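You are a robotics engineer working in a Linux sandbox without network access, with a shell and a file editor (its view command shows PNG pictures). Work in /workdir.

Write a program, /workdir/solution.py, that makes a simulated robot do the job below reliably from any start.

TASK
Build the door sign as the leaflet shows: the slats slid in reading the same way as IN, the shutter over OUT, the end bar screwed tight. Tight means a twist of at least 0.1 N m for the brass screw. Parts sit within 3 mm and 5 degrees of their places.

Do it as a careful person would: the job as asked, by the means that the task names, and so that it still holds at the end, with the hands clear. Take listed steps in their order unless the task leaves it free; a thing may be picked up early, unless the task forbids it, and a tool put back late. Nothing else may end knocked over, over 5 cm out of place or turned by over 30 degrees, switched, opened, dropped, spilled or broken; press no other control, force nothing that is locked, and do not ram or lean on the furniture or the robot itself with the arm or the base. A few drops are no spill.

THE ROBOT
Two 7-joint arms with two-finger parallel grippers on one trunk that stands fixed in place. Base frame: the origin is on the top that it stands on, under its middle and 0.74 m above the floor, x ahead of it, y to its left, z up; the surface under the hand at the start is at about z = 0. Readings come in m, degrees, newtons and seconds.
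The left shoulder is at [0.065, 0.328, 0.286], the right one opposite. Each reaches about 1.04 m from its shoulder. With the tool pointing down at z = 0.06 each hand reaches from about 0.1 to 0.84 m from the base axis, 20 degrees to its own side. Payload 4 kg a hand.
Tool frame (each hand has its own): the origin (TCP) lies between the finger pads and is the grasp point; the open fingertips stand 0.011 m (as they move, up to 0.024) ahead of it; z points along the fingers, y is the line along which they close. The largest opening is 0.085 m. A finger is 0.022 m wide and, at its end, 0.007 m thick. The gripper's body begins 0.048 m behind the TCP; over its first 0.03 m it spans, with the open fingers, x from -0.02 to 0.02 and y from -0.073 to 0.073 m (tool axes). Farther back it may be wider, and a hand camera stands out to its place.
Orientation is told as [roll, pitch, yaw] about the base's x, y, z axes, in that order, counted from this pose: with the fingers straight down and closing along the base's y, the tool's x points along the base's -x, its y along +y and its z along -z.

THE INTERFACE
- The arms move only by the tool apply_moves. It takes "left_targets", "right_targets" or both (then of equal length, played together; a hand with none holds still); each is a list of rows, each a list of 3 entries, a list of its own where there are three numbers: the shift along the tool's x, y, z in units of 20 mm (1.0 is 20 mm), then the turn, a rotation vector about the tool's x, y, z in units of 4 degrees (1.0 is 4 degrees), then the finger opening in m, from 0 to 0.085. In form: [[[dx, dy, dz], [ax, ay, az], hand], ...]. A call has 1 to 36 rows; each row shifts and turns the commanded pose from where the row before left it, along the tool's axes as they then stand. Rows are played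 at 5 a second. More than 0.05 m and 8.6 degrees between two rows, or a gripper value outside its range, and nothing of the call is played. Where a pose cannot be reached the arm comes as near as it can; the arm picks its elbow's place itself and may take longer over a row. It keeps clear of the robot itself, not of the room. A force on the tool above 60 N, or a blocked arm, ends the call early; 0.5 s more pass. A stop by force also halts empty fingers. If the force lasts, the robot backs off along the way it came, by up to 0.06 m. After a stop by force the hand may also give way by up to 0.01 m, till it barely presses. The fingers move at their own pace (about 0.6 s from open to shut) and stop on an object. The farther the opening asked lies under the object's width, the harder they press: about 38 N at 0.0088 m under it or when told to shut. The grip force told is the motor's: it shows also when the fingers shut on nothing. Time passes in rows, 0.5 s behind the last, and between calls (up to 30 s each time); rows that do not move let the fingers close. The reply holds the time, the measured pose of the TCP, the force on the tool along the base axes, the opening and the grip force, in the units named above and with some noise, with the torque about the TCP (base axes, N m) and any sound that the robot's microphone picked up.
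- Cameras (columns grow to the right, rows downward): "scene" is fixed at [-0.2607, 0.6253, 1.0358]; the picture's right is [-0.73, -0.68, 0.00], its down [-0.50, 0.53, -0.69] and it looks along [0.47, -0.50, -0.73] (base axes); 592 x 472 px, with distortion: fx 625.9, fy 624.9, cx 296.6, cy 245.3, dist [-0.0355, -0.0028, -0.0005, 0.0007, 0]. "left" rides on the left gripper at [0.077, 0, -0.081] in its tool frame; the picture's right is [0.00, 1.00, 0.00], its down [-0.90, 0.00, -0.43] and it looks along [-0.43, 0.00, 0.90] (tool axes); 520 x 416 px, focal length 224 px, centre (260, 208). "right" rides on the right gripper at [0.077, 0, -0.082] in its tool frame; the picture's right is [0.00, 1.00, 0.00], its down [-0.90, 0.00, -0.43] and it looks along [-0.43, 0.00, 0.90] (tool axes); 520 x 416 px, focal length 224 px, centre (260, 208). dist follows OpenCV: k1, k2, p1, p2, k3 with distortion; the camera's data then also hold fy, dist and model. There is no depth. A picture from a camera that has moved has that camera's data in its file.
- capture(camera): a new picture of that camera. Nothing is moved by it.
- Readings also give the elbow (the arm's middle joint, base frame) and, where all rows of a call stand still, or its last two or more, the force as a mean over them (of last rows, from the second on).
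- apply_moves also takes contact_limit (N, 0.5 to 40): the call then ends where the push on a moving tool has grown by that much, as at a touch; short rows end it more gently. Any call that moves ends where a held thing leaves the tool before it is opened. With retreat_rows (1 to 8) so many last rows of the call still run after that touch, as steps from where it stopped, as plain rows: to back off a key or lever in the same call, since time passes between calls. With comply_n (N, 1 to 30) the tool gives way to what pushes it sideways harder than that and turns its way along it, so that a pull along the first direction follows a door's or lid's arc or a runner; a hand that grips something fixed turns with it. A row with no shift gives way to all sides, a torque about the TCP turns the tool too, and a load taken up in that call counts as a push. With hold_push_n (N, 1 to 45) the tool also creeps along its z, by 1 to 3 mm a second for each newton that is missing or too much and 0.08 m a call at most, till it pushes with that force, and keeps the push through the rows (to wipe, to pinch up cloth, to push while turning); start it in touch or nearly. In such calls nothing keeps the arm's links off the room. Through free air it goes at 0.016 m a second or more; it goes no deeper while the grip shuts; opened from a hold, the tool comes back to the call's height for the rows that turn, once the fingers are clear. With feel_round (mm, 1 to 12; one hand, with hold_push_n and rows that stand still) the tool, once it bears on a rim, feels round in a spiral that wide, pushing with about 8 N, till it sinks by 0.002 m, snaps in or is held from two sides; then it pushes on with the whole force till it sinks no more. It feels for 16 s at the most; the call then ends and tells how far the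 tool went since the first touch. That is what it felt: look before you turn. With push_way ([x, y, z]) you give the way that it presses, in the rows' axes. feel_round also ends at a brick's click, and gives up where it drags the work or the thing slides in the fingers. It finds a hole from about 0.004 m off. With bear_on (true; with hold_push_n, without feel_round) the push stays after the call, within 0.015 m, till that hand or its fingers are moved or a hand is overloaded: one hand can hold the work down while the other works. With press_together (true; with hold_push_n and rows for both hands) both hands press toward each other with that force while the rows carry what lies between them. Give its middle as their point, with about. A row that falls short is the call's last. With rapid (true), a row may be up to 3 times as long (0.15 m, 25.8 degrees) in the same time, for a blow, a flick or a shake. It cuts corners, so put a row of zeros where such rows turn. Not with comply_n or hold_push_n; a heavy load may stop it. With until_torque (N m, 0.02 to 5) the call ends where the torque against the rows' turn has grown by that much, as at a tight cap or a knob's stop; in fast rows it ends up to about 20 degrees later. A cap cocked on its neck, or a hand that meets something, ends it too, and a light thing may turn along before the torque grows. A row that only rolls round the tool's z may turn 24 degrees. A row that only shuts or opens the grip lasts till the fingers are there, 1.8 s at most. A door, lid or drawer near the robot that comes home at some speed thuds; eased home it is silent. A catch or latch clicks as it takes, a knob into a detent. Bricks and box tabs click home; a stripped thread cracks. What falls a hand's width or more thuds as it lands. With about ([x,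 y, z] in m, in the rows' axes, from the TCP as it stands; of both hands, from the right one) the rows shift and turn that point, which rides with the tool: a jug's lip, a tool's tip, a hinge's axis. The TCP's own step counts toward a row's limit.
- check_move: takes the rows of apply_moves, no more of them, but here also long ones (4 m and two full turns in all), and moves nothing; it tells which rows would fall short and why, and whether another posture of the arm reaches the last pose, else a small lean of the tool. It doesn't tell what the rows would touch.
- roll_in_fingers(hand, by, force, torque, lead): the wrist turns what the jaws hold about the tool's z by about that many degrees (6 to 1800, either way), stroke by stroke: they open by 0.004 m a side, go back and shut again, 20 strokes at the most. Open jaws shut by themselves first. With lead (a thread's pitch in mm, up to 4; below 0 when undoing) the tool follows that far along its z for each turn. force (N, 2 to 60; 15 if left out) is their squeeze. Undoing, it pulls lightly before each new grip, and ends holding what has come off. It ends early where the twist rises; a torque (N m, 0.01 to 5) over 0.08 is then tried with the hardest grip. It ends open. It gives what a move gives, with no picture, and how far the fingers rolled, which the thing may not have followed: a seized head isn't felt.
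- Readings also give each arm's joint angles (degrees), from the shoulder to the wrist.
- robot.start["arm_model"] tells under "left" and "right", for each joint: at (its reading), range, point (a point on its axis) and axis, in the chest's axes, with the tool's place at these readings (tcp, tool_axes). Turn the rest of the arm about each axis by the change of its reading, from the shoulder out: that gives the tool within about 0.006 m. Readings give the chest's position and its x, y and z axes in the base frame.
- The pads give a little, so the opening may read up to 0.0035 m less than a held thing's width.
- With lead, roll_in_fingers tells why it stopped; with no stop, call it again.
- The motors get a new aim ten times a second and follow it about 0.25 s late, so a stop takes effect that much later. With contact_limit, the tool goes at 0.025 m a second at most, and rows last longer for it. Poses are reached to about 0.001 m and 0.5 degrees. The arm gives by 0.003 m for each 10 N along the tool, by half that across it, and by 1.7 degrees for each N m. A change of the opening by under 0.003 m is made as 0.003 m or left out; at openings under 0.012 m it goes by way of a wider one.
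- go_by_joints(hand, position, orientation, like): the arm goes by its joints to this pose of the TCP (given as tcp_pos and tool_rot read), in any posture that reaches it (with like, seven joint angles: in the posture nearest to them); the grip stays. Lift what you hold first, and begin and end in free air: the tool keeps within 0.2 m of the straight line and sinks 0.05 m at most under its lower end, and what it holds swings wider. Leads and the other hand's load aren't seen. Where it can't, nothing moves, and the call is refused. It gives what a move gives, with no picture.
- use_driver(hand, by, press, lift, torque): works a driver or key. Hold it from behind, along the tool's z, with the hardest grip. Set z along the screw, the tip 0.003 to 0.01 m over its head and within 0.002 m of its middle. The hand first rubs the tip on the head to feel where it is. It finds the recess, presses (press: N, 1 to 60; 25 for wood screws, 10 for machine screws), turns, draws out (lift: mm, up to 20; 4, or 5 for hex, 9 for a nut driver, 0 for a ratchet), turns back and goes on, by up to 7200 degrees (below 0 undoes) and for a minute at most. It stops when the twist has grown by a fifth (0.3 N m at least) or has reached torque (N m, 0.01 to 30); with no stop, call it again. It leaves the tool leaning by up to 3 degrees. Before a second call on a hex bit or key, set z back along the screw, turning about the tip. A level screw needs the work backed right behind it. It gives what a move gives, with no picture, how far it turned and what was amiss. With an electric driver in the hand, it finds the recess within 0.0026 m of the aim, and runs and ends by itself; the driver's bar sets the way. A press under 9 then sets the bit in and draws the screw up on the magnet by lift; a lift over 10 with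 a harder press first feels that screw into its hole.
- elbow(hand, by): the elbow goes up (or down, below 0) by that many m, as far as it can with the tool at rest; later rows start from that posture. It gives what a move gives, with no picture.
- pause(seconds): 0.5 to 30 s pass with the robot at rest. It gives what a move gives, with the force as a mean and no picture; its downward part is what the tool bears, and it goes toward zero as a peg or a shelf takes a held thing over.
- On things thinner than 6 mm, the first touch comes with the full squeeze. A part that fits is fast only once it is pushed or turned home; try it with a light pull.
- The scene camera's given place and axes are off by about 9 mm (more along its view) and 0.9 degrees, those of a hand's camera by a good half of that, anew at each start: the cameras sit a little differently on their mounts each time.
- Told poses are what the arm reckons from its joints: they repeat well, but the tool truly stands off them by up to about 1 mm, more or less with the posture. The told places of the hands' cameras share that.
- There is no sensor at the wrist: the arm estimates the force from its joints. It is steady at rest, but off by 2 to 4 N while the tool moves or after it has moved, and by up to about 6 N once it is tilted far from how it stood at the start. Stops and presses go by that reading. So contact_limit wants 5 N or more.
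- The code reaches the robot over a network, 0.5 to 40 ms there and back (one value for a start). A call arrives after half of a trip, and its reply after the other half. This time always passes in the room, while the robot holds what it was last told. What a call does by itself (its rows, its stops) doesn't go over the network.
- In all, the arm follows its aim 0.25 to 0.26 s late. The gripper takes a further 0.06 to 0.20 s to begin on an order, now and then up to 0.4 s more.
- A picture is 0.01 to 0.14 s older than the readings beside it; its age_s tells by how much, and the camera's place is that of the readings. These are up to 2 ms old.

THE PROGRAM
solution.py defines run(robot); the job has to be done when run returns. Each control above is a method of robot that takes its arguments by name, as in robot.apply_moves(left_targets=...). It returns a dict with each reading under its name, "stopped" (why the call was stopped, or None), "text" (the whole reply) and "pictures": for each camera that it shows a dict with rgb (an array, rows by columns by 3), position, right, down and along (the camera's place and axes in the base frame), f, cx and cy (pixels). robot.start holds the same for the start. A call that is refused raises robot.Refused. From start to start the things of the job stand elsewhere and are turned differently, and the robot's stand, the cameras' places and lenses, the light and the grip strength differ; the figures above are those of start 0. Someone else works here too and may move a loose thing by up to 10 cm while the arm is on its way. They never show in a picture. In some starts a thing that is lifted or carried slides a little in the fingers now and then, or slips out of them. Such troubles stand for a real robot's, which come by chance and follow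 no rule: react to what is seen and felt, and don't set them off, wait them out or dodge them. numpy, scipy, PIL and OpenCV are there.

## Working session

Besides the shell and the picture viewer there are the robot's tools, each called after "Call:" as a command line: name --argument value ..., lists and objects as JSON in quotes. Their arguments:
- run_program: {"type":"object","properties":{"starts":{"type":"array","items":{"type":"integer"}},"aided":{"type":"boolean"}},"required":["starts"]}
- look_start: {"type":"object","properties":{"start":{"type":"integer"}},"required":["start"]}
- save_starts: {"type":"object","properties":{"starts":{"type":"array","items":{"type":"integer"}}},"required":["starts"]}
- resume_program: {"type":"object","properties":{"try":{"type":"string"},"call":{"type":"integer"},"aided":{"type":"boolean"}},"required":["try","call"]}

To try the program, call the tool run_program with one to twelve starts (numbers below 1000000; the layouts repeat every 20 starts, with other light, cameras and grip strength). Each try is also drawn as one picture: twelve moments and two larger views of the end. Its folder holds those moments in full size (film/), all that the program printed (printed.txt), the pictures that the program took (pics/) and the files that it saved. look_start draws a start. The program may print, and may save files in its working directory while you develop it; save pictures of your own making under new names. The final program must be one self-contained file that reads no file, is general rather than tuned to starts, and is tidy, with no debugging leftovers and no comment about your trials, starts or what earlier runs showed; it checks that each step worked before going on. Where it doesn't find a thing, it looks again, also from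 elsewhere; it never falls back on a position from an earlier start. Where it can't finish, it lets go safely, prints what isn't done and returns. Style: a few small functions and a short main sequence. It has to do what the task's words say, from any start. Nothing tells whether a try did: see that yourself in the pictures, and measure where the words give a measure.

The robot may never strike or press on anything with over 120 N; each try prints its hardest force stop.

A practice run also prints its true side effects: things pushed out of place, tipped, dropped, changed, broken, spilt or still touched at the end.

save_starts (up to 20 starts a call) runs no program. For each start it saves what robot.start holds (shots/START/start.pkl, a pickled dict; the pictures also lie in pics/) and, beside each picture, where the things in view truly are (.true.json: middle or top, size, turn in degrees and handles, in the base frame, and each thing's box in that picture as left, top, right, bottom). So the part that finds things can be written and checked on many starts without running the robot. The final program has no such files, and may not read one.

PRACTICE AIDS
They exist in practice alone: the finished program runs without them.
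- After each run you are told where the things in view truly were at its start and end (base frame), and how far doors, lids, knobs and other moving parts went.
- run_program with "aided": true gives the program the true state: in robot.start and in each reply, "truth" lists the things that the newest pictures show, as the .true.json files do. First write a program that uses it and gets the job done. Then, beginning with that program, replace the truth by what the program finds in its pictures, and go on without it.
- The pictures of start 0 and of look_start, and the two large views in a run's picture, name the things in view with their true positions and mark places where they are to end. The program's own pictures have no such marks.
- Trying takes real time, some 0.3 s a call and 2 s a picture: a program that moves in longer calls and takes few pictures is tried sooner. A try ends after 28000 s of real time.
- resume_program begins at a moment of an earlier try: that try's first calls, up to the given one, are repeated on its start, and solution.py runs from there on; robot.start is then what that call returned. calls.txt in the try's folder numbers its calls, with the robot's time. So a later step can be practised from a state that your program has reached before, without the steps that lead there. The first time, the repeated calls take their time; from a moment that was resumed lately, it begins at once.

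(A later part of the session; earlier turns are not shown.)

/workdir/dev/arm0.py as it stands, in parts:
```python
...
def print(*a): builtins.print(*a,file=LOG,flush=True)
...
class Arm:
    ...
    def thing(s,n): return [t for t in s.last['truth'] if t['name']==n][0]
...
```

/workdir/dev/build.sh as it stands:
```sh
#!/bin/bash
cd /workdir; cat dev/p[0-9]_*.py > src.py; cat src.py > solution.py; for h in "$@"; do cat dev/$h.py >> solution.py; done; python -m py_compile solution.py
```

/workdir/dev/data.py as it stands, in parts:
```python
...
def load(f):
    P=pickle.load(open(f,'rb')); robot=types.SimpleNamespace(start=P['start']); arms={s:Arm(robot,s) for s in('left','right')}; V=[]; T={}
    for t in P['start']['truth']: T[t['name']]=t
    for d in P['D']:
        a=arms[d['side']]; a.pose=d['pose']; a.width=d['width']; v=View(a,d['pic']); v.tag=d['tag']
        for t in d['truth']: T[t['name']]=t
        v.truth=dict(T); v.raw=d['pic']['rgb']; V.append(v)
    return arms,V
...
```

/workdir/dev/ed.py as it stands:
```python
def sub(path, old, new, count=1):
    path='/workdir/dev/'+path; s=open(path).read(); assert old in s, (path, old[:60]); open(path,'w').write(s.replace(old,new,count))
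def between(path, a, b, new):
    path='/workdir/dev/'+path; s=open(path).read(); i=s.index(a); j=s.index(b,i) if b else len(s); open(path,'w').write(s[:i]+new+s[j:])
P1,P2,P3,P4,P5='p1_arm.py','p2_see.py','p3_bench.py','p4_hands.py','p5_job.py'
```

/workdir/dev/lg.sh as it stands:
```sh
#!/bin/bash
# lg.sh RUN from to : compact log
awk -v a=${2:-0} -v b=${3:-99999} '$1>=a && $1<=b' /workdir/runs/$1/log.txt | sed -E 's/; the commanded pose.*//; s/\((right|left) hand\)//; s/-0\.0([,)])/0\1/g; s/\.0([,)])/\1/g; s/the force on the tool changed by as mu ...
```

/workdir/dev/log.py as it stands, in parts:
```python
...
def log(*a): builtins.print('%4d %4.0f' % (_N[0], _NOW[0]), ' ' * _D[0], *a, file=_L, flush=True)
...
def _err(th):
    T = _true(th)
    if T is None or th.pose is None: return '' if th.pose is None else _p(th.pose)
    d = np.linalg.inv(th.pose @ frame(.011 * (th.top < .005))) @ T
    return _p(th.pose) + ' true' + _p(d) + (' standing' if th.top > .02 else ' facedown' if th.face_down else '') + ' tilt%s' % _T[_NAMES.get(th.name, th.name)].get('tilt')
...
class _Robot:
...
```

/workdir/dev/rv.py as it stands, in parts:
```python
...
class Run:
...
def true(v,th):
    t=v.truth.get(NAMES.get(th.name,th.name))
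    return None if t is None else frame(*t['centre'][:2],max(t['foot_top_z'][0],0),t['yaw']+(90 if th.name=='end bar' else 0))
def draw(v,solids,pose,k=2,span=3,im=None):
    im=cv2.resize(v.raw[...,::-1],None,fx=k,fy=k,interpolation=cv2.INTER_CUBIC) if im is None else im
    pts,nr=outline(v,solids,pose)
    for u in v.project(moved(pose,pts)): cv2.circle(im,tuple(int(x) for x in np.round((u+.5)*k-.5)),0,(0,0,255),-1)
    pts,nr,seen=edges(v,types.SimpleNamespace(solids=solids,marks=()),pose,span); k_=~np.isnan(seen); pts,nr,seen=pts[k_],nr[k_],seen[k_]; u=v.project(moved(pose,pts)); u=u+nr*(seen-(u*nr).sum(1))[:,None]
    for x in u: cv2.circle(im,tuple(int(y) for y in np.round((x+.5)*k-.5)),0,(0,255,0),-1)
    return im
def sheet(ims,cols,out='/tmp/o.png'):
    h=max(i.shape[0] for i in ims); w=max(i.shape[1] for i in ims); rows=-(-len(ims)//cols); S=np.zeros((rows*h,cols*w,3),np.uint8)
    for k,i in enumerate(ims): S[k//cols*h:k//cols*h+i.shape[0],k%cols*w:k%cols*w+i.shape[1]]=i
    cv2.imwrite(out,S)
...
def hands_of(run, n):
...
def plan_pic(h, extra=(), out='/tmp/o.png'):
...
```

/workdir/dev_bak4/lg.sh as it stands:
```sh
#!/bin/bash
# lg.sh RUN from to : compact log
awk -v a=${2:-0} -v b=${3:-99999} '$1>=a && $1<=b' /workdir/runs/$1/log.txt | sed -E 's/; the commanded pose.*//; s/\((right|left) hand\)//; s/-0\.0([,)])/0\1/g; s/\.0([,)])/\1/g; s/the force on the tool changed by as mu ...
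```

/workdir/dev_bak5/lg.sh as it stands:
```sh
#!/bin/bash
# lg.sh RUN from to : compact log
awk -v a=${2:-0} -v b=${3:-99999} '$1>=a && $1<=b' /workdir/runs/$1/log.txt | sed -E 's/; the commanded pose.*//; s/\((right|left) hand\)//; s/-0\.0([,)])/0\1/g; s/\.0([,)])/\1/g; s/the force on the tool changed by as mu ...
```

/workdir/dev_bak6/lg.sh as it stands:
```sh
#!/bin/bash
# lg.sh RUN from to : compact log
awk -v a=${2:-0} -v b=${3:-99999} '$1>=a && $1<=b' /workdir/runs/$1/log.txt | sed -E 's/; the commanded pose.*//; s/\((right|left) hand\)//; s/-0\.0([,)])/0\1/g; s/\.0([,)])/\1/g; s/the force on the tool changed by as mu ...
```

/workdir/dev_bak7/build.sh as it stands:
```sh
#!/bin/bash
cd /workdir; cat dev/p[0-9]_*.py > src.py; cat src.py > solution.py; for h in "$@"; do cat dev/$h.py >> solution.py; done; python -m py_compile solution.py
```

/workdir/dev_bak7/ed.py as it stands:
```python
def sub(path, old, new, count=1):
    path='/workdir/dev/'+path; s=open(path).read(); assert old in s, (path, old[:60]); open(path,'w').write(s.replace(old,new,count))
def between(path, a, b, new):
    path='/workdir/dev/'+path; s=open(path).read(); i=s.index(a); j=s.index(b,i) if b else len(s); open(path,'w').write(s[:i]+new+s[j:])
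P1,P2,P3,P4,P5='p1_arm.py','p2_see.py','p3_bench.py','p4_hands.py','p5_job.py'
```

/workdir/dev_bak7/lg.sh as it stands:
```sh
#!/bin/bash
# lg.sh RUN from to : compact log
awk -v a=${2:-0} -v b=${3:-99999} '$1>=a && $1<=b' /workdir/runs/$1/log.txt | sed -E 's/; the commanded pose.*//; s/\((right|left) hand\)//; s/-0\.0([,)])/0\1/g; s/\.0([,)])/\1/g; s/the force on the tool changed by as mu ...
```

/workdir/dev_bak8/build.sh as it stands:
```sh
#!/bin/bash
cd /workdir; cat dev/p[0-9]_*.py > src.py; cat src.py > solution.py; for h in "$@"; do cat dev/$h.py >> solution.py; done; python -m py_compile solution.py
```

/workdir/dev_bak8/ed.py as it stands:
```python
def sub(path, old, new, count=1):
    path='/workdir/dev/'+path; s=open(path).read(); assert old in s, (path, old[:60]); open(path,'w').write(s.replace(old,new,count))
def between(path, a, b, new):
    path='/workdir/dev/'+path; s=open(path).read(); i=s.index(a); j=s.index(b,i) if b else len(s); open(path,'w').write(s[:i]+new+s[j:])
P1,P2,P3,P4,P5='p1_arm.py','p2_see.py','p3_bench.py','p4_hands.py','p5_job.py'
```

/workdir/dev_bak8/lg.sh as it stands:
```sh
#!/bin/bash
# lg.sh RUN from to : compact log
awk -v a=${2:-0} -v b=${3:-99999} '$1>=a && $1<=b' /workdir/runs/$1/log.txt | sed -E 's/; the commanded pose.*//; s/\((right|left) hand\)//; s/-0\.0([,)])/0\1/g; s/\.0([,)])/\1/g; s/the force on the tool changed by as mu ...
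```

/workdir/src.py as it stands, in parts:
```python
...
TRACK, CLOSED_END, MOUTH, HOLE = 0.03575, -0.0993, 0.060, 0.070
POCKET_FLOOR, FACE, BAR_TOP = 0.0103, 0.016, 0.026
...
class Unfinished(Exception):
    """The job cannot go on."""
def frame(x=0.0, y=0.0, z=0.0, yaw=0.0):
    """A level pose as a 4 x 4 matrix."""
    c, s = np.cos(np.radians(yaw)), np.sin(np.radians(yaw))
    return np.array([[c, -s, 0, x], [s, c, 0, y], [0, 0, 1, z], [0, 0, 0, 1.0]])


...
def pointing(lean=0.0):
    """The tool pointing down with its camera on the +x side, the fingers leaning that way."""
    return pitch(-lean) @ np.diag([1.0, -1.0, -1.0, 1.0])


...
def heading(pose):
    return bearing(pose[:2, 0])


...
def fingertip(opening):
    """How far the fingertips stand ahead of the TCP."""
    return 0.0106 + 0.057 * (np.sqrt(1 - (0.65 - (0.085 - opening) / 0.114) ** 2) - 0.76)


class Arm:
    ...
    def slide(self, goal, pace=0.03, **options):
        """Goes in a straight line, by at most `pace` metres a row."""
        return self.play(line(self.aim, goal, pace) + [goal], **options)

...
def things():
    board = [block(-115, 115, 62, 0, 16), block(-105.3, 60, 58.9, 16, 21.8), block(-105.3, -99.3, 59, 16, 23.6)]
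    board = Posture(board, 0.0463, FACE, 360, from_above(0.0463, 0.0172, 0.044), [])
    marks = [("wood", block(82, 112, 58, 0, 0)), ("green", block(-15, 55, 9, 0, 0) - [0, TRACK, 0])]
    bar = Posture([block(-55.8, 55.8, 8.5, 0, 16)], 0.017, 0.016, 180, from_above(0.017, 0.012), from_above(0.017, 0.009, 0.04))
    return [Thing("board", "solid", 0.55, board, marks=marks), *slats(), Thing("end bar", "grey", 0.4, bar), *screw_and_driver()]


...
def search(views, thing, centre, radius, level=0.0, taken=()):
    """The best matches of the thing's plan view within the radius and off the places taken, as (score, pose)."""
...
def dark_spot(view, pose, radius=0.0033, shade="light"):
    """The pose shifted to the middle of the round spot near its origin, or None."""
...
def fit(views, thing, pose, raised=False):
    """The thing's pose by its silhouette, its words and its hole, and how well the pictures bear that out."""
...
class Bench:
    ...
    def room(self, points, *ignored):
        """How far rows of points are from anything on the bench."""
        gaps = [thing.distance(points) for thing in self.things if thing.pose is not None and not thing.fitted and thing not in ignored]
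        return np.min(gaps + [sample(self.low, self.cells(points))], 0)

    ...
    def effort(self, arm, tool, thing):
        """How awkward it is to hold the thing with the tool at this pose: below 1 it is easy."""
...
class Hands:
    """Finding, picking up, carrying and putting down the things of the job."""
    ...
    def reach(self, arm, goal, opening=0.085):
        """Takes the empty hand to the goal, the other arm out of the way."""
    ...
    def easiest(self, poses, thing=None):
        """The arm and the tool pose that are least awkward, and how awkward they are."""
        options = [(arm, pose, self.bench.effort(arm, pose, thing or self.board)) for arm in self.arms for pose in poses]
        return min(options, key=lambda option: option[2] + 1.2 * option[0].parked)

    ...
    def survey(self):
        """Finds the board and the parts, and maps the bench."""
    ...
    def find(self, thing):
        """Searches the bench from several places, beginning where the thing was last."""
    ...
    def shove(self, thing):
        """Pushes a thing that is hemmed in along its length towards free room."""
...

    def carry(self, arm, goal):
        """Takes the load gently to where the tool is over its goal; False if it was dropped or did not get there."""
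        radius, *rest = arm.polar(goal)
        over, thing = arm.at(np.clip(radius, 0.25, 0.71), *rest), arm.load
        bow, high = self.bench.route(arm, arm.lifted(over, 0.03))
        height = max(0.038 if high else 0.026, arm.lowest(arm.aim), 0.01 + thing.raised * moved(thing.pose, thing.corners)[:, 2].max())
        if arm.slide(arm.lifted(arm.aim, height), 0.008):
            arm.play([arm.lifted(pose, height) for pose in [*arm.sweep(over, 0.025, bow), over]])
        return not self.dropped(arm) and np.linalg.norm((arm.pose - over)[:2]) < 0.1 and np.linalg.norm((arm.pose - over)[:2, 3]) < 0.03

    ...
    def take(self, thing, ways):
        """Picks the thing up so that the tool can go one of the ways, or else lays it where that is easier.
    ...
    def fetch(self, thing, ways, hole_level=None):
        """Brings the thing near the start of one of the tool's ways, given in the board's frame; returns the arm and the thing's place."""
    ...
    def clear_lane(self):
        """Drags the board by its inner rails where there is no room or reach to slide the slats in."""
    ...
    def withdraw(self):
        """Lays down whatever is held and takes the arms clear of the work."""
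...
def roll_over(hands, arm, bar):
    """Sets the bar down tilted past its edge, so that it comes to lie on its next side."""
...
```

Call:
resume_program --try "052_start1" --call 97 --aided true

```text
start 1: the program ran to its end; ended at 239 s after 49 calls; force stops 0; side effects: none; picture: runs/054_start1/film.png
truly, at the start (base frame, m): door sign board middle [0.157, -0.571, 0.012], turned 113.0 degrees; name slat middle [0.436, -0.445, 0.006], turned -104.0 degrees; hours slat middle [0.306, -0.578, 0.006], turned -82.0 degrees; shutter middle [0.432, -0.586, 0.011], turned -5.0 degrees; end bar middle [0.325, -0.424, 0.008], turned 134.0 degrees; brass screw middle [0.398, -0.844, 0.004], turned -90.0 degrees; letter i middle [0.441, -0.04, 0.008], turned -110.0 degrees; steel parts dish middle [0.64, 0.08, 0.021], turned 90.0 degrees; letter a middle [0.433, 0.04, 0.008], turned -80.0 degrees; insulating tape middle [0.66, -0.09, 0.01], turned 90.0 degrees; letter e middle [0.433, -0.12, 0.008], turned -84.0 degrees; letter m middle [0.441, 0.12, 0.008], turned -95.0 degrees; letter c middle [0.441, -0.199, 0.008], turned -104.0 degrees; screw holder middle [0.418, -0.735, 0.009], turned -90.0 degrees; letter s middle [0.433, 0.2, 0.008], turned -75.0 degrees; name board middle [0.298, 0.08, 0.013], turned -90.0 degrees
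truly, at the end (base frame, m): door sign board middle [0.151, -0.66, 0.012], turned 39.0 degrees; name slat middle [0.436, -0.445, 0.006], turned -104.0 degrees; hours slat middle [0.306, -0.578, 0.006], turned -82.0 degrees; shutter middle [0.432, -0.586, 0.011], turned -5.0 degrees; end bar middle [0.177, -0.478, 0.009], turned 36.0 degrees; brass screw middle [0.398, -0.844, 0.004], turned -90.0 degrees; cross screwdriver middle [0.338, -0.293, 0.015], turned 162.0 degrees; screw holder middle [0.418, -0.735, 0.009], turned -90.0 degrees; leaflet middle [0.626, -0.534, 0.133], turned -92.0 degrees; letter c middle [0.441, -0.199, 0.008], turned -104.0 degrees; letter l middle [0.433, 0.36, 0.008], turned -82.0 degrees
```

```bash
cd /workdir; ls runs | tail -1; W=150 dev/lg.sh $(ls runs | tail -1) 0 999 | grep -vE "hole v|confirm|follow|route|locate|carry|fetch|steady" | head -90
```

```text
054_start1
97 0 find end bar
106 181 shift end bar [800] -> [4.279,R,(0,0,33.2,180),(271.2,-750.6,0,-150)] 
106 181 pick R end bar (0,0,36.2,180)
111 191 touch r [-0.8, -0.1, 3.0] tip 15.8 w31.2
111 191 close_on R end bar (0,0,36.2,180) NO w31.2 f0.1
112 192 shove end bar
116 200 find end bar
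126 210 pick NO 
126 210 shift end bar [800] -> [5.118,R,(-20,0,33.2,180),(331.2,-390.7,0,150)] 
126 210 pick R end bar (-20,0,33.2,180)
131 220 touch r [-0.5, -1.2, 6.0] tip 15.8 w31.2
131 220 close_on R end bar (-20,0,33.2,180) NO w31.2 f0.5
132 222 shove end bar
136 228 find end bar
146 239 pick NO 
146 239 shift end bar [800] -> [inf,None,None,None] 
146 239 shove end bar
146 239 Traceback (most recent call last):
146 239 END 
```

```bash
cd /workdir; ls runs | tail -2; W=170 dev/lg.sh 054_start1 106 999 | grep -vE "hole v"; tail -15 runs/054_start1/log.txt | cut -c1-160; python3 - <<'E'
import sys; sys.path.insert(0,'/workdir/dev')
from rv import *
h=hands_of('052_start1',97); h.things[4].pose=frame(.177,-.478,0,126); plan_pic(h)
E
```

```text
053_start1
054_start1
106 181 follow [v100,v103,v106] OK s0.86 (151.2,-660.6,0,38.6) true(0.2,0.6,12,0.4) tilt0
106 181 locate [v100,v103,v106] end bar [0.225, -0.544] 0.25 0.22 True OK (228.3,-548.7,0,125.4) true(0,0.4,9,21.6) tilt90
106 181 fetch end bar [[(70,0,51.9,-90)],[(70,0,51.9,90)]] 0.0103
106 181 shift end bar [800] -> [4.279,R,(0,0,33.2,180),(271.2,-750.6,0,-150)] 
106 181 pick R end bar (0,0,36.2,180)
108 187 locate [v108] end bar [0.228, -0.549] 0.13 OK (228.1,-548.1,0,125.5) true(-0.7,0.6,9,21.5) tilt90
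108 187 confirm v108 end bar OK s0.99 (228,-548,0,125.5) true(-0.8,0.6,9,21.5) tilt90
110 189 confirm v110 end bar OK s0.99 (227.6,-547.8,0,125.4) true(-1.2,0.3,9,21.6) tilt90
111 191 touch r [-0.8, -0.1, 3.0] tip 15.8 w31.2
111 191 close_on R end bar (0,0,36.2,180) NO w31.2 f0.1
112 192 shove end bar
116 200 find end bar
126 210 follow [v120,v123,v126] OK s0.86 (151.2,-660.7,0,38.7) true(0.3,0.7,12,0.3) tilt0
126 210 locate [v120,v123,v126] end bar [0.228, -0.548] 0.25 0.22 True OK (202.8,-513.7,0,125.7) true(-0.3,0,9,0.3) tilt90
126 210 pick NO 
126 210 shift end bar [800] -> [5.118,R,(-20,0,33.2,180),(331.2,-390.7,0,150)] 
126 210 pick R end bar (-20,0,33.2,180)
128 216 locate [v128] end bar [0.203, -0.514] 0.13 OK (201,-511.6,0,125.5) true(-3.1,-0.2,9,0.5) tilt90
128 216 confirm v128 end bar OK s0.92 (201,-511.6,0,125.5) true(-3.1,-0.2,9,0.5) tilt90
130 218 confirm v130 end bar OK s0.91 (200.9,-510.9,0,125.6) true(-3.7,0,9,0.4) tilt90
131 220 touch r [-0.5, -1.2, 6.0] tip 15.8 w31.2
131 220 close_on R end bar (-20,0,33.2,180) NO w31.2 f0.5
132 222 shove end bar
136 228 find end bar
146 239 follow [v140,v143,v146] OK s0.82 (151,-660.7,0,38.8) true(0.4,0.6,12,0.2) tilt0
146 239 locate [v140,v143,v146] end bar [0.201, -0.511] 0.25 0.22 True OK (176.6,-477.3,0,125.6) true(-0.8,0.1,9,0.4) tilt90
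146 239 pick NO 
146 239 shift end bar [800] -> [inf,None,None,None] 
146 239 shove end bar
146 239 Traceback (most recent call last):
146 239 END 
             ~^^^^^^^^^
  File "solution.py", line 973, in fetch
    arm, goal, place = self.take(thing, self.board.pose @ np.array(ways))
                       ~~~~~~~~~^^^^^^^^^^^^^^^^^^^^^^^^^^^^^^^^^^^^^^^^^
  File "solution.py", line 946, in take
    self.shove(thing)
    ~~~~~~~~~~^^^^^^^
  File "solution.py", line 1382, in g
    try: r = f(*a, **k)
             ~^^^^^^^^^
  File "solution.py", line 857, in shove
    raise Unfinished("there is no good hold on the " + thing.name)
<run_path>.Unfinished: there is no good hold on the end bar

 146  239  END 
```

View /tmp/o.png

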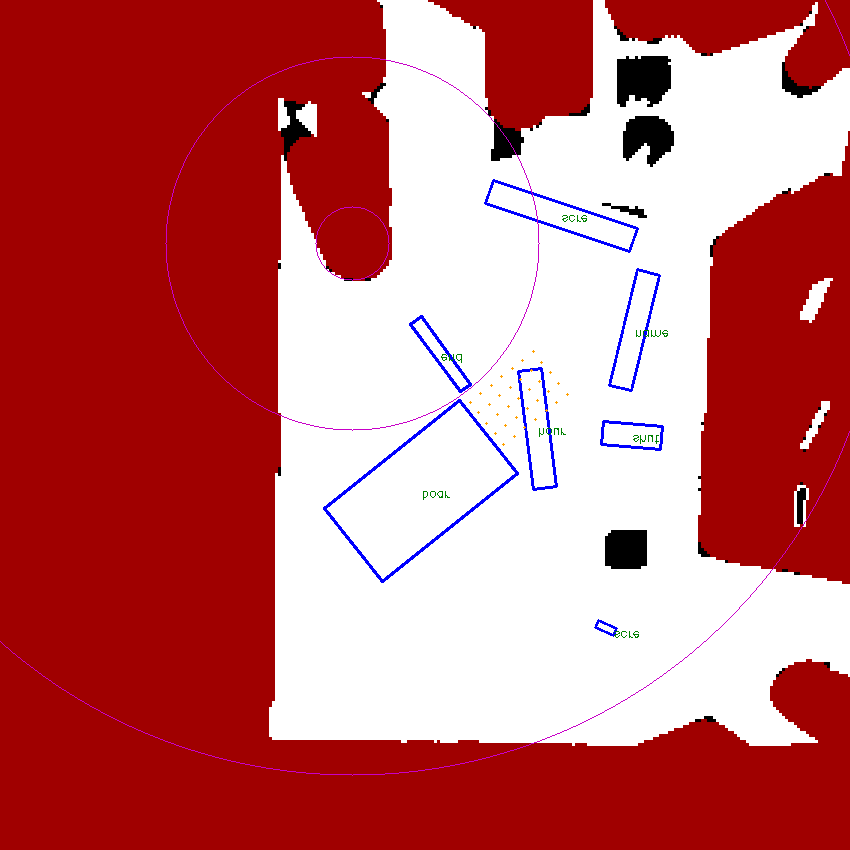

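```bash
cd /workdir/dev; python3 - <<'E'
from ed import *
between(P4,'    def shove(','        arm, above, effort','''    def shove(self, thing):
        """Pushes a thing that is hemmed in along its length, towards where it is easier to take."""
        def trouble(start):
            onward = min(pushes / 2 + self.bench.effort(arm, frame(*start[:3, 0] * 0.045 * pushes) @ thing.pose @ grip, thing)
                         for pushes in (1, 2, 3, 4) for arm in self.arms for grip in thing.spare_grips)
            return onward + 500 * max(0.0, 0.012 - self.bench.room(start[None, None, :3, 3], thing).min())

        ends = (thing.low[0] - 0.015, 0), (thing.high[0] + 0.015, 180)
        start = min((thing.pose @ frame(x, y, 0.003 + fingertip(0), yaw) for x, yaw in ends for y in (0, 0.004, -0.004)), key=trouble)
''')
E
cd ..; dev/build.sh log resume x1
```

```text
(no output)
```

Call:
resume_program --try "052_start1" --call 97 --aided true

```text
start 1: the program ran to its end; ended at 194 s after 15 calls; force stops 0; side effects: none; picture: runs/055_start1/film.png
truly, at the start (base frame, m): door sign board middle [0.157, -0.571, 0.012], turned 113.0 degrees; name slat middle [0.436, -0.445, 0.006], turned -104.0 degrees; hours slat middle [0.306, -0.578, 0.006], turned -82.0 degrees; shutter middle [0.432, -0.586, 0.011], turned -5.0 degrees; end bar middle [0.325, -0.424, 0.008], turned 134.0 degrees; brass screw middle [0.398, -0.844, 0.004], turned -90.0 degrees; letter i middle [0.441, -0.04, 0.008], turned -110.0 degrees; steel parts dish middle [0.64, 0.08, 0.021], turned 90.0 degrees; letter a middle [0.433, 0.04, 0.008], turned -80.0 degrees; insulating tape middle [0.66, -0.09, 0.01], turned 90.0 degrees; letter e middle [0.433, -0.12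, 0.008], turned -84.0 degrees; letter m middle [0.441, 0.12, 0.008], turned -95.0 degrees; letter c middle [0.441, -0.199, 0.008], turned -104.0 degrees; screw holder middle [0.418, -0.735, 0.009], turned -90.0 degrees; letter s middle [0.433, 0.2, 0.008], turned -75.0 degrees; name board middle [0.298, 0.08, 0.013], turned -90.0 degrees
truly, at the end (base frame, m): door sign board middle [0.151, -0.66, 0.012], turned 39.0 degrees; name slat middle [0.436, -0.445, 0.006], turned -104.0 degrees; hours slat middle [0.306, -0.578, 0.006], turned -82.0 degrees; shutter middle [0.432, -0.586, 0.011], turned -5.0 degrees; end bar middle [0.228, -0.549, 0.009], turned 57.0 degrees; brass screw middle [0.398, -0.844, 0.004], turned -90.0 degrees; screw holder middle [0.418, -0.735, 0.009], turned -90.0 degrees; cross screwdriver middle [0.338, -0.293, 0.015], turned 162.0 degrees; leaflet middle [0.626, -0.534, 0.133], turned -92.0 degrees; letter l middle [0.433, 0.36, 0.008], turned -82.0 degrees
```

```bash
cd /workdir; ls runs | tail -1; W=150 dev/lg.sh $(ls runs | tail -1) 0 999 | grep -vE "hole v|confirm|follow|route|locate|carry|fetch|steady" | head -90
```

```text
055_start1
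97 0 find end bar
106 181 shift end bar [800] -> [4.28,R,(0,0,33.2,180),(271.2,-750.6,0,-150)] 
106 181 pick R end bar (0,0,36.2,180)
111 192 touch r [-0.8, 0, 2.8] tip 15.6 w31.2
111 192 close_on R end bar (0,0,36.2,180) NO w31.2 f0.0
112 194 shove end bar
112 194 Traceback (most recent call last):
112 194 END en(129.7,37.8,9,108)
```

```bash
cd /workdir/dev; python3 - <<'E'
from ed import *
between(P4,'    def shove(','    def carry(','''    def shove(self, thing):
        """Pushes a thing that is hemmed in along its length, towards where it is easier to take."""
        options = []
        for (x, yaw), y in product([(thing.low[0] - 0.015, 0), (thing.high[0] + 0.015, 180)], (0, 0.004, -0.004)):
            start = thing.pose @ frame(x, y, 0.033 + fingertip(0), yaw)
            arm, above, effort = self.easiest([start @ pointing(), start @ frame(yaw=180) @ pointing()], thing)
            effort += 300 * max(0.0, 0.012 - self.bench.room(start[None, None, :3, 3], thing).min())
            effort += min(pushes / 2 + self.bench.effort(arm, frame(*start[:3, 0] * 0.045 * pushes) @ thing.pose @ grip, thing)
                          for pushes in (1, 2, 3, 4) for grip in thing.spare_grips)
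            options.append((effort, arm, above, frame(*start[:3, 0] * 0.045)))
        effort, arm, above, push = min(options, key=lambda option: option[0])
        if effort > 10 or not self.reach(arm, above, 0.0):
            raise Unfinished("there is no good hold on the " + thing.name)
        arm.slide(frame(z=-0.03) @ above, 0.004, contact_limit=6)
        arm.slide(push @ arm.aim, 0.005, contact_limit=10)
        self.find(thing)

''')
E
cat > x2.py <<'E'


def run(robot):
    for t in robot.start.get('truth') or (): _T[t['name']] = t
    hands = Hands(_Robot(robot))
    _, name, hours, shutter, bar, screw, driver = hands.things
    try:
        hands.survey(); hands.clear_lane()
        ways = [[frame(HOLE, 0, FACE - 0.0003, 90) @ grip] for grip in bar.grips]
        for k in range(3):
            arm, place = hands.fetch(bar, ways, POCKET_FLOOR)
            log('HOLE', dark_spot(arm.reference, arm.reference.tool @ arm.held @ frame(z=bar.top)) is not None, _T['end bar'].get('tilt'))
            roll_over(hands, arm, bar)
            log('ROLLED', _err(bar))
        for t in (hours, shutter, screw):
            log('BEFORE', _err(t)); hands.shove(t); log('SHOVED', _err(t))
    except Exception: log(traceback.format_exc())
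    hands.withdraw()
E
cd ..; dev/build.sh log x2
```

```text
(no output)
```

Call:
run_program --starts '[1,14]' --aided true

```text
start 1: the program ran to its end; ended at 333 s after 183 calls; force stops 0; side effects: none; picture: runs/056_start1/film.png
truly, at the start (base frame, m): door sign board middle [0.157, -0.571, 0.012], turned 113.0 degrees; name slat middle [0.436, -0.445, 0.006], turned -104.0 degrees; hours slat middle [0.306, -0.578, 0.006], turned -82.0 degrees; shutter middle [0.432, -0.586, 0.011], turned -5.0 degrees; end bar middle [0.325, -0.424, 0.008], turned 134.0 degrees; brass screw middle [0.398, -0.844, 0.004], turned -90.0 degrees; letter i middle [0.441, -0.04, 0.008], turned -110.0 degrees; steel parts dish middle [0.64, 0.08, 0.021], turned 90.0 degrees; letter a middle [0.433, 0.04, 0.008], turned -80.0 degrees; insulating tape middle [0.66, -0.09, 0.01], turned 90.0 degrees; letter e middle [0.433, -0.12, 0.008], turned -84.0 degrees; letter m middle [0.441, 0.12, 0.008], turned -95.0 degrees; letter c middle [0.441, -0.199, 0.008], turned -104.0 degrees; screw holder middle [0.418, -0.735, 0.009], turned -90.0 degrees; letter s middle [0.433, 0.2, 0.008], turned -75.0 degrees; name board middle [0.298, 0.08, 0.013], turned -90.0 degrees
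truly, at the end (base frame, m): door sign board middle [0.151, -0.66, 0.012], turned 38.0 degrees; name slat middle [0.436, -0.445, 0.006], turned -104.0 degrees; hours slat middle [0.3, -0.536, 0.006], turned -82.0 degrees; shutter middle [0.474, -0.59, 0.011], turned -5.0 degrees; end bar middle [0.267, -0.788, 0.008], turned 60.0 degrees; brass screw middle [0.366, -0.827, 0.004], turned -91.0 degrees; cross screwdriver middle [0.338, -0.293, 0.015], turned 162.0 degrees; letter l middle [0.433, 0.36, 0.008], turned -82.0 degrees

start 14: the program ran to its end; ended at 153 s after 69 calls; force stops 0; side effects: none; picture: runs/056_start14/film.png
truly, at the start (base frame, m): door sign board middle [0.191, 0.093, 0.012], turned 99.0 degrees; name slat middle [0.459, 0.156, 0.006], turned -87.0 degrees; hours slat middle [0.318, 0.07, 0.006], turned -102.0 degrees; shutter middle [0.313, -0.092, 0.011], turned 178.0 degrees; end bar middle [0.398, -0.004, 0.008], turned -8.0 degrees; brass screw middle [0.475, -0.069, 0.004], turned -26.0 degrees; letter c middle [0.441, 0.401, 0.008], turned -104.0 degrees; leaflet middle [0.609, -0.01, 0.133], turned -87.0 degrees; screw holder middle [0.418, -0.135, 0.009], turned -90.0 degrees; letter e middle [0.433, 0.48, 0.008], turned -84.0 degrees; cross screwdriver middle [0.222, 0.342, 0.015], turned -148.0 degrees; letter i middle [0.441, 0.56, 0.008], turned -110.0 degrees; insulating tape middle [0.66, 0.51, 0.01], turned 90.0 degrees; mug middle [0.65, -0.31, 0.048], turned 130.0 degrees; letter a middle [0.433, 0.64, 0.008], turned -80.0 degrees
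truly, at the end (base frame, m): door sign board middle [0.125, 0.143, 0.012], turned 100.0 degrees; name slat middle [0.459, 0.156, 0.006], turned -87.0 degrees; hours slat middle [0.318, 0.07, 0.006], turned -102.0 degrees; shutter middle [0.313, -0.092, 0.011], turned 178.0 degrees; end bar middle [0.398, -0.004, 0.008], turned -8.0 degrees; cross screwdriver middle [0.222, 0.342, 0.015], turned -148.0 degrees; name board middle [0.298, 0.68, 0.013], turned -90.0 degrees
```

```bash
cd /workdir; for r in $(ls runs | tail -2); do echo == $r; W=150 dev/lg.sh $r 0 999 | grep -E "HOLE|ROLLED|BEFORE|SHOVED|Trace|touch|!|roll_over"; done
```

```text
== 056_start1
62 132 HOLE True 0
62 132 roll_over R end bar
69 146 touch r [-0.2, 0.1, 0.7] tip 2.2 w16.8
82 161 ROLLED (264.3,-782.7,0,-60.1) true(0.1,-0.5,8,-179.9) tilt0
94 181 HOLE True 0
94 181 roll_over R end bar
110 205 ROLLED (266.9,-788.8,0,-30) true(0.2,-0.1,8,180) tilt0
120 222 HOLE True 0
120 222 roll_over R end bar
138 249 ROLLED (267.7,-788.1,0,-30.1) true(-0.7,-0.3,8,-179.9) tilt0
138 249 BEFORE (306.1,-577.1,0,-82.4) true(0.8,-0.2,6,0.4) tilt0
151 272 SHOVED (300.1,-535.4,0,-82.3) true(0.5,-0.2,6,0.3) tilt0
151 272 BEFORE (432.4,-585.8,0,175) true(0.4,0.2,11,180) tilt0
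164 297 SHOVED (473.8,-590.5,0,174.7) true(-0.2,-0.5,11,-179.7) tilt0
164 297 BEFORE (413.5,-851.1,0,153) true(6,0.7,4,117) tilt82
178 321 SHOVED (356.1,-821.7,0,-25.7) true(0.2,-0.5,4,-65.3) tilt82
== 056_start14
66 141 Traceback (most recent call last):
67 145 ! l wanted (22.3,52.6,220,-7.7) at (22.8,52.3,219.9,-74.3) w85.3 None [49, 6, -52, 120, 6, 56, -30]
```

```bash
cd /workdir; W=150 dev/lg.sh 056_start14 50 999; tail -22 runs/056_start14/log.txt | cut -c1-140 | grep -v '\^'; sed -n '63,72p;95,102p' runs/056_start1/calls.txt; ls runs/056_start1/film; python3 dev/rv.py 056_start14 1 $(python3 -c "
import pickle
print(*[v['n'] for v in pickle.load(open('runs/056_start14/views.pkl','rb'))][-6:])")
```

```text
50 105 route [[-0.05, 0, 0, 0, 0.0],False]
52 109 posture left [33, 30, -57, 132, 43, 39, 74]
52 109 route [[-0.1, 0, 0, 0, 0.0],False]
54 113 locate [v45] board [0.129, 0.14] 0.15 0.05 OK (130.2,143.2,0,99.4) true(0.7,5.1,12,0.6) tilt0
54 113 locate [v47] board [0.13, 0.143] 0.15 0.05 OK (124.2,139.9,0,100.6) true(2.9,-1.4,12,-0.6) tilt0
54 113 locate [v49] board [0.124, 0.14] 0.15 0.05 NO (124.2,139.9,0,100.6) true(2.9,-1.4,12,-0.6) tilt0
54 113 locate [v52] board [0.124, 0.14] 0.15 0.05 OK (122.9,129,0,99.5) true(13.4,-4.4,12,0.5) tilt0
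54 113 locate [v54] board [0.123, 0.129] 0.15 0.05 OK (125.7,137.7,0,99.8) true(5.3,-0.2,12,0.2) tilt0
54 113 posture left [-15, -21, -89, 120, -24, 62, 55]
55 121 untangle L -> None left
62 132 route [[-0.05, 0, 0, 0, 0.0],False]
64 137 route [[-0.1, 0, 0, 0, 0.0],False]
66 141 locate [v57] board [0.126, 0.138] 0.15 0.05 OK (130.5,143,0,99.4) true(0.9,5.5,12,0.6) tilt0
66 141 locate [v59] board [0.131, 0.143] 0.15 0.05 OK (124.2,138.9,0,100.4) true(3.9,-1.5,12,-0.4) tilt0
66 141 locate [v61] board [0.124, 0.139] 0.15 0.05 NO (124.2,138.9,0,100.4) true(3.9,-1.5,12,-0.4) tilt0
66 141 locate [v64] board [0.124, 0.139] 0.15 0.05 OK (120.7,141.9,0,99.8) true(0.4,-4.5,12,0.2) tilt0
66 141 locate [v66] board [0.121, 0.142] 0.15 0.05 OK (127.4,138.7,0,99.9) true(4.7,1.7,12,0.1) tilt0
66 141 Traceback (most recent call last):
66 141 posture left [46, 7, -55, 120, 7, 56, -8]
67 145 ! l wanted (22.3,52.6,220,-7.7) at (22.8,52.3,219.9,-74.3) w85.3 None [49, 6, -52, 120, 6, 56, -30]
  66  141    locate  [v61] board [0.124, 0.139] 0.15 0.05 -> False (124.2,138.9,0.0,100.4) true(3.9,-1.5,12.0,-0.4) tilt0
  66  141    locate  [v64] board [0.124, 0.139] 0.15 0.05 -> True (120.7,141.9,0.0,99.8) true(0.4,-4.5,12.0,0.2) tilt0
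  66  141    locate  [v66] board [0.121, 0.142] 0.15 0.05 -> True (127.4,138.7,0.0,99.9) true(4.7,1.7,12.0,0.1) tilt0
  66  141  Traceback (most recent call last):
  File "solution.py", line 1473, in run
    hands.survey(); hands.clear_lane()
  File "solution.py", line 1383, in g
    try: r = f(*a, **k)
  File "solution.py", line 770, in survey
    views = [view for view in views if view.arm in self.arms] + [view for arm in self.arms for view in self.calibrate(arm)]
  File "solution.py", line 1383, in g
    try: r = f(*a, **k)
  File "solution.py", line 792, in calibrate
    raise Unfinished("the " + arm.side + " camera does not agree with the board")
<run_path>.Unfinished: the left camera does not agree with the board

  66  141  posture left [46, 7, -55, 120, 7, 56, -8]
  67  145  ! l wanted (22.3,52.6,220.0,-7.7) at (22.8,52.3,219.9,-74.3) w85.3 None [49, 6, -52, 120, 6, 56, -30]
63 134.0 s apply_moves
64 135.5 s apply_moves
65 137.8 s apply_moves
66 139.3 s apply_moves
67 142.7 s apply_moves
68 144.2 s apply_moves
69 145.8 s apply_moves
70 146.7 s apply_moves
71 149.0 s apply_moves
72 151.5 s apply_moves
95 182.6 s apply_moves
96 184.9 s apply_moves
97 188.2 s apply_moves
98 189.9 s apply_moves
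99 191.0 s apply_moves
100 193.3 s apply_moves
101 196.0 s apply_moves
102 197.7 s apply_moves
00_0s.png
01_20s.png
02_38s.png
03_56s.png
04_95s.png
05_119s.png
06_151s.png
07_178s.png
08_213s.png
09_249s.png
10_297s.png
11_333s.png
```

View /tmp/o.png

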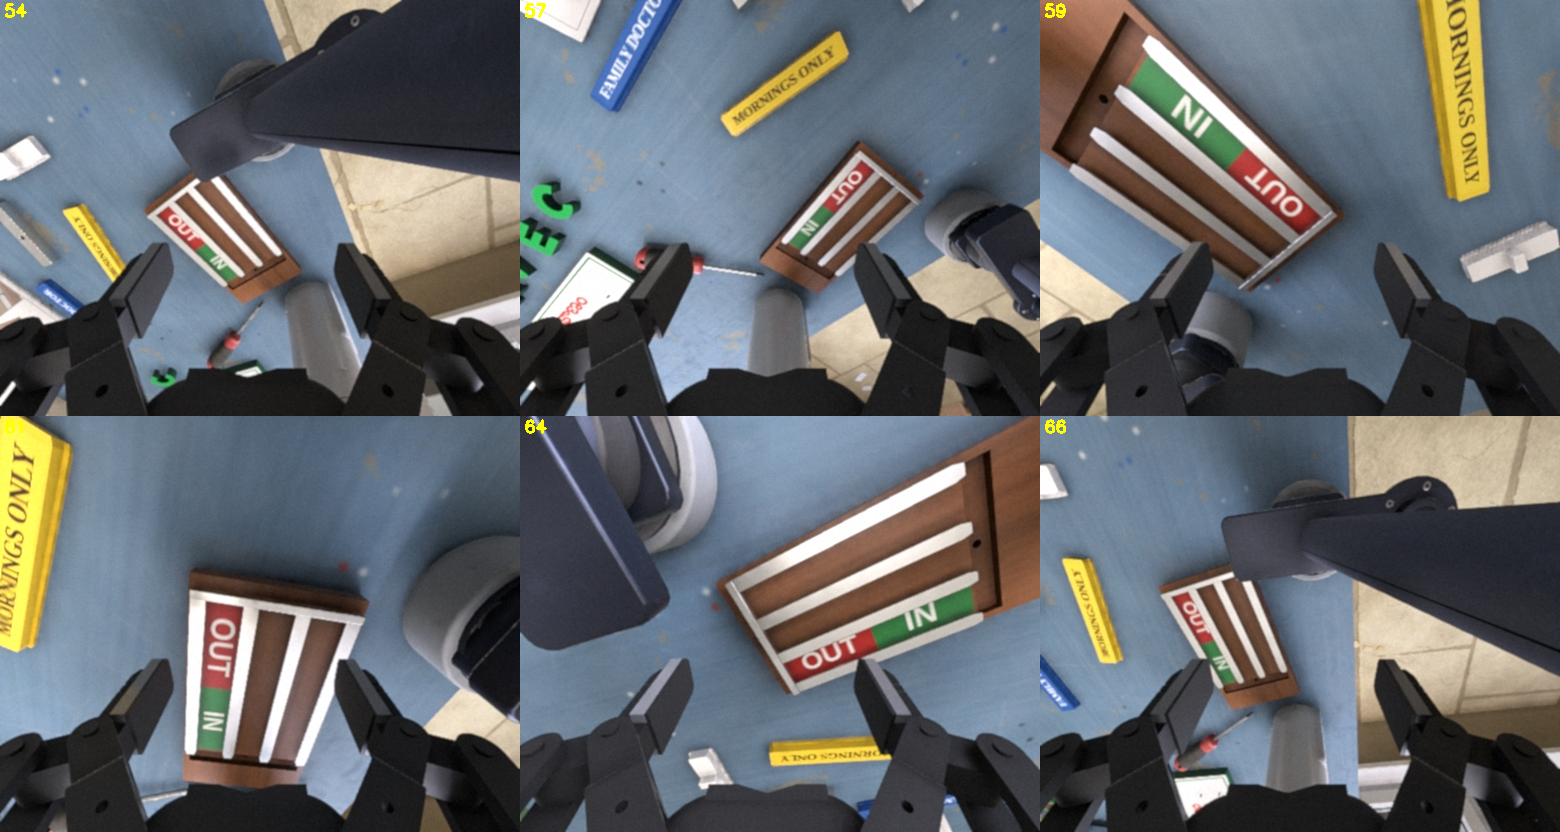

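```bash
cd /workdir; W=130 dev/lg.sh 056_start14 0 49; cat > /tmp/t.py <<'E'
import sys; sys.path.insert(0,'/workdir/dev')
from rv import *
R=Run('056_start14'); b=things()[0]
ims=[]
for n in (57,59,61,64,66):
    v=R[n]; T=true(v,b)
    f=search([v],b,T[:2,3],0.15)
    print(n,[(round(float(s),2),round(heading(p)),np.round(p[:2,3]*1e3),round(fit([v],b,p)[1],2)) for s,p in f[:3]])
    if n==61:
        p,s=fit([v],b,f[0][1]); ims.append(draw(v,b.solids,p,k=1.5)); ims.append(cv2.resize(np.dstack([v.colours['solid'],v.colours['wood'],v.colours['green']])*255,None,fx=1.5,fy=1.5).astype(np.uint8))
sheet(ims,2)
E
python3 /tmp/t.py
```

```text
0 0 survey 
1 8 untangle L -> None left
2 15 untangle R -> None right
14 28 locate [6] board [0.3, 0.0] 0.85 0.15 NO 
24 49 locate [9] board [0.3, 0.0] 0.85 0.15 OK (190.7,96.1,0,99.5) true(-3.1,0.2,12,-0.5) tilt0
27 60 calibrate L
39 82 posture left [17, 39, -71, 132, 54, 48, 61]
41 90 untangle L -> None left
43 91 locate [v32] board [0.191, 0.096] 0.15 0.05 OK (196.3,93.9,0,99.1) true(59.8,62.6,12,0.9) tilt0
43 91 locate [v34] board [0.196, 0.094] 0.15 0.05 OK (188.7,97,0,99.3) true(55.7,55.5,12,0.7) tilt0
43 91 locate [v36] board [0.189, 0.097] 0.15 0.05 NO (188.7,97,0,99.3) true(55.7,55.5,12,0.7) tilt0
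43 91 locate [v39] board [0.189, 0.097] 0.15 0.05 OK (121.2,140.8,0,99.7) true(1.6,-4.1,12,0.3) tilt0
43 91 locate [v43] board [0.121, 0.141] 0.15 0.05 OK (129.4,140.2,0,99.7) true(3.5,3.9,12,0.3) tilt0
57 [(0.59, 102, array([132., 143.]), np.float64(0.9)), (0.3, 102, array([140., 113.]), np.float64(0.2)), (0.26, 120, array([162., 148.]), np.float64(0.13))]
59 [(0.35, 102, array([130., 126.]), np.float64(0.18)), (0.24, 102, array([135.,  95.]), np.float64(0.14)), (0.21, 132, array([155., 143.]), np.float64(0.08))]
61 [(0.23, 102, array([132., 120.]), np.float64(0.16)), (0.19, 102, array([138.,  90.]), np.float64(0.13)), (0.12, 126, array([162., 126.]), np.float64(0.07))]
64 [(0.43, 96, array([122., 126.]), np.float64(0.24)), (0.29, 102, array([130.,  95.]), np.float64(0.19)), (0.17, -168, array([182., 103.]), np.float64(0.38))]
66 [(0.46, 102, array([125., 138.]), np.float64(0.88)), (0.22, 102, array([130., 108.]), np.float64(0.12)), (0.18, 126, array([148.,  83.]), np.float64(0.15))]
```

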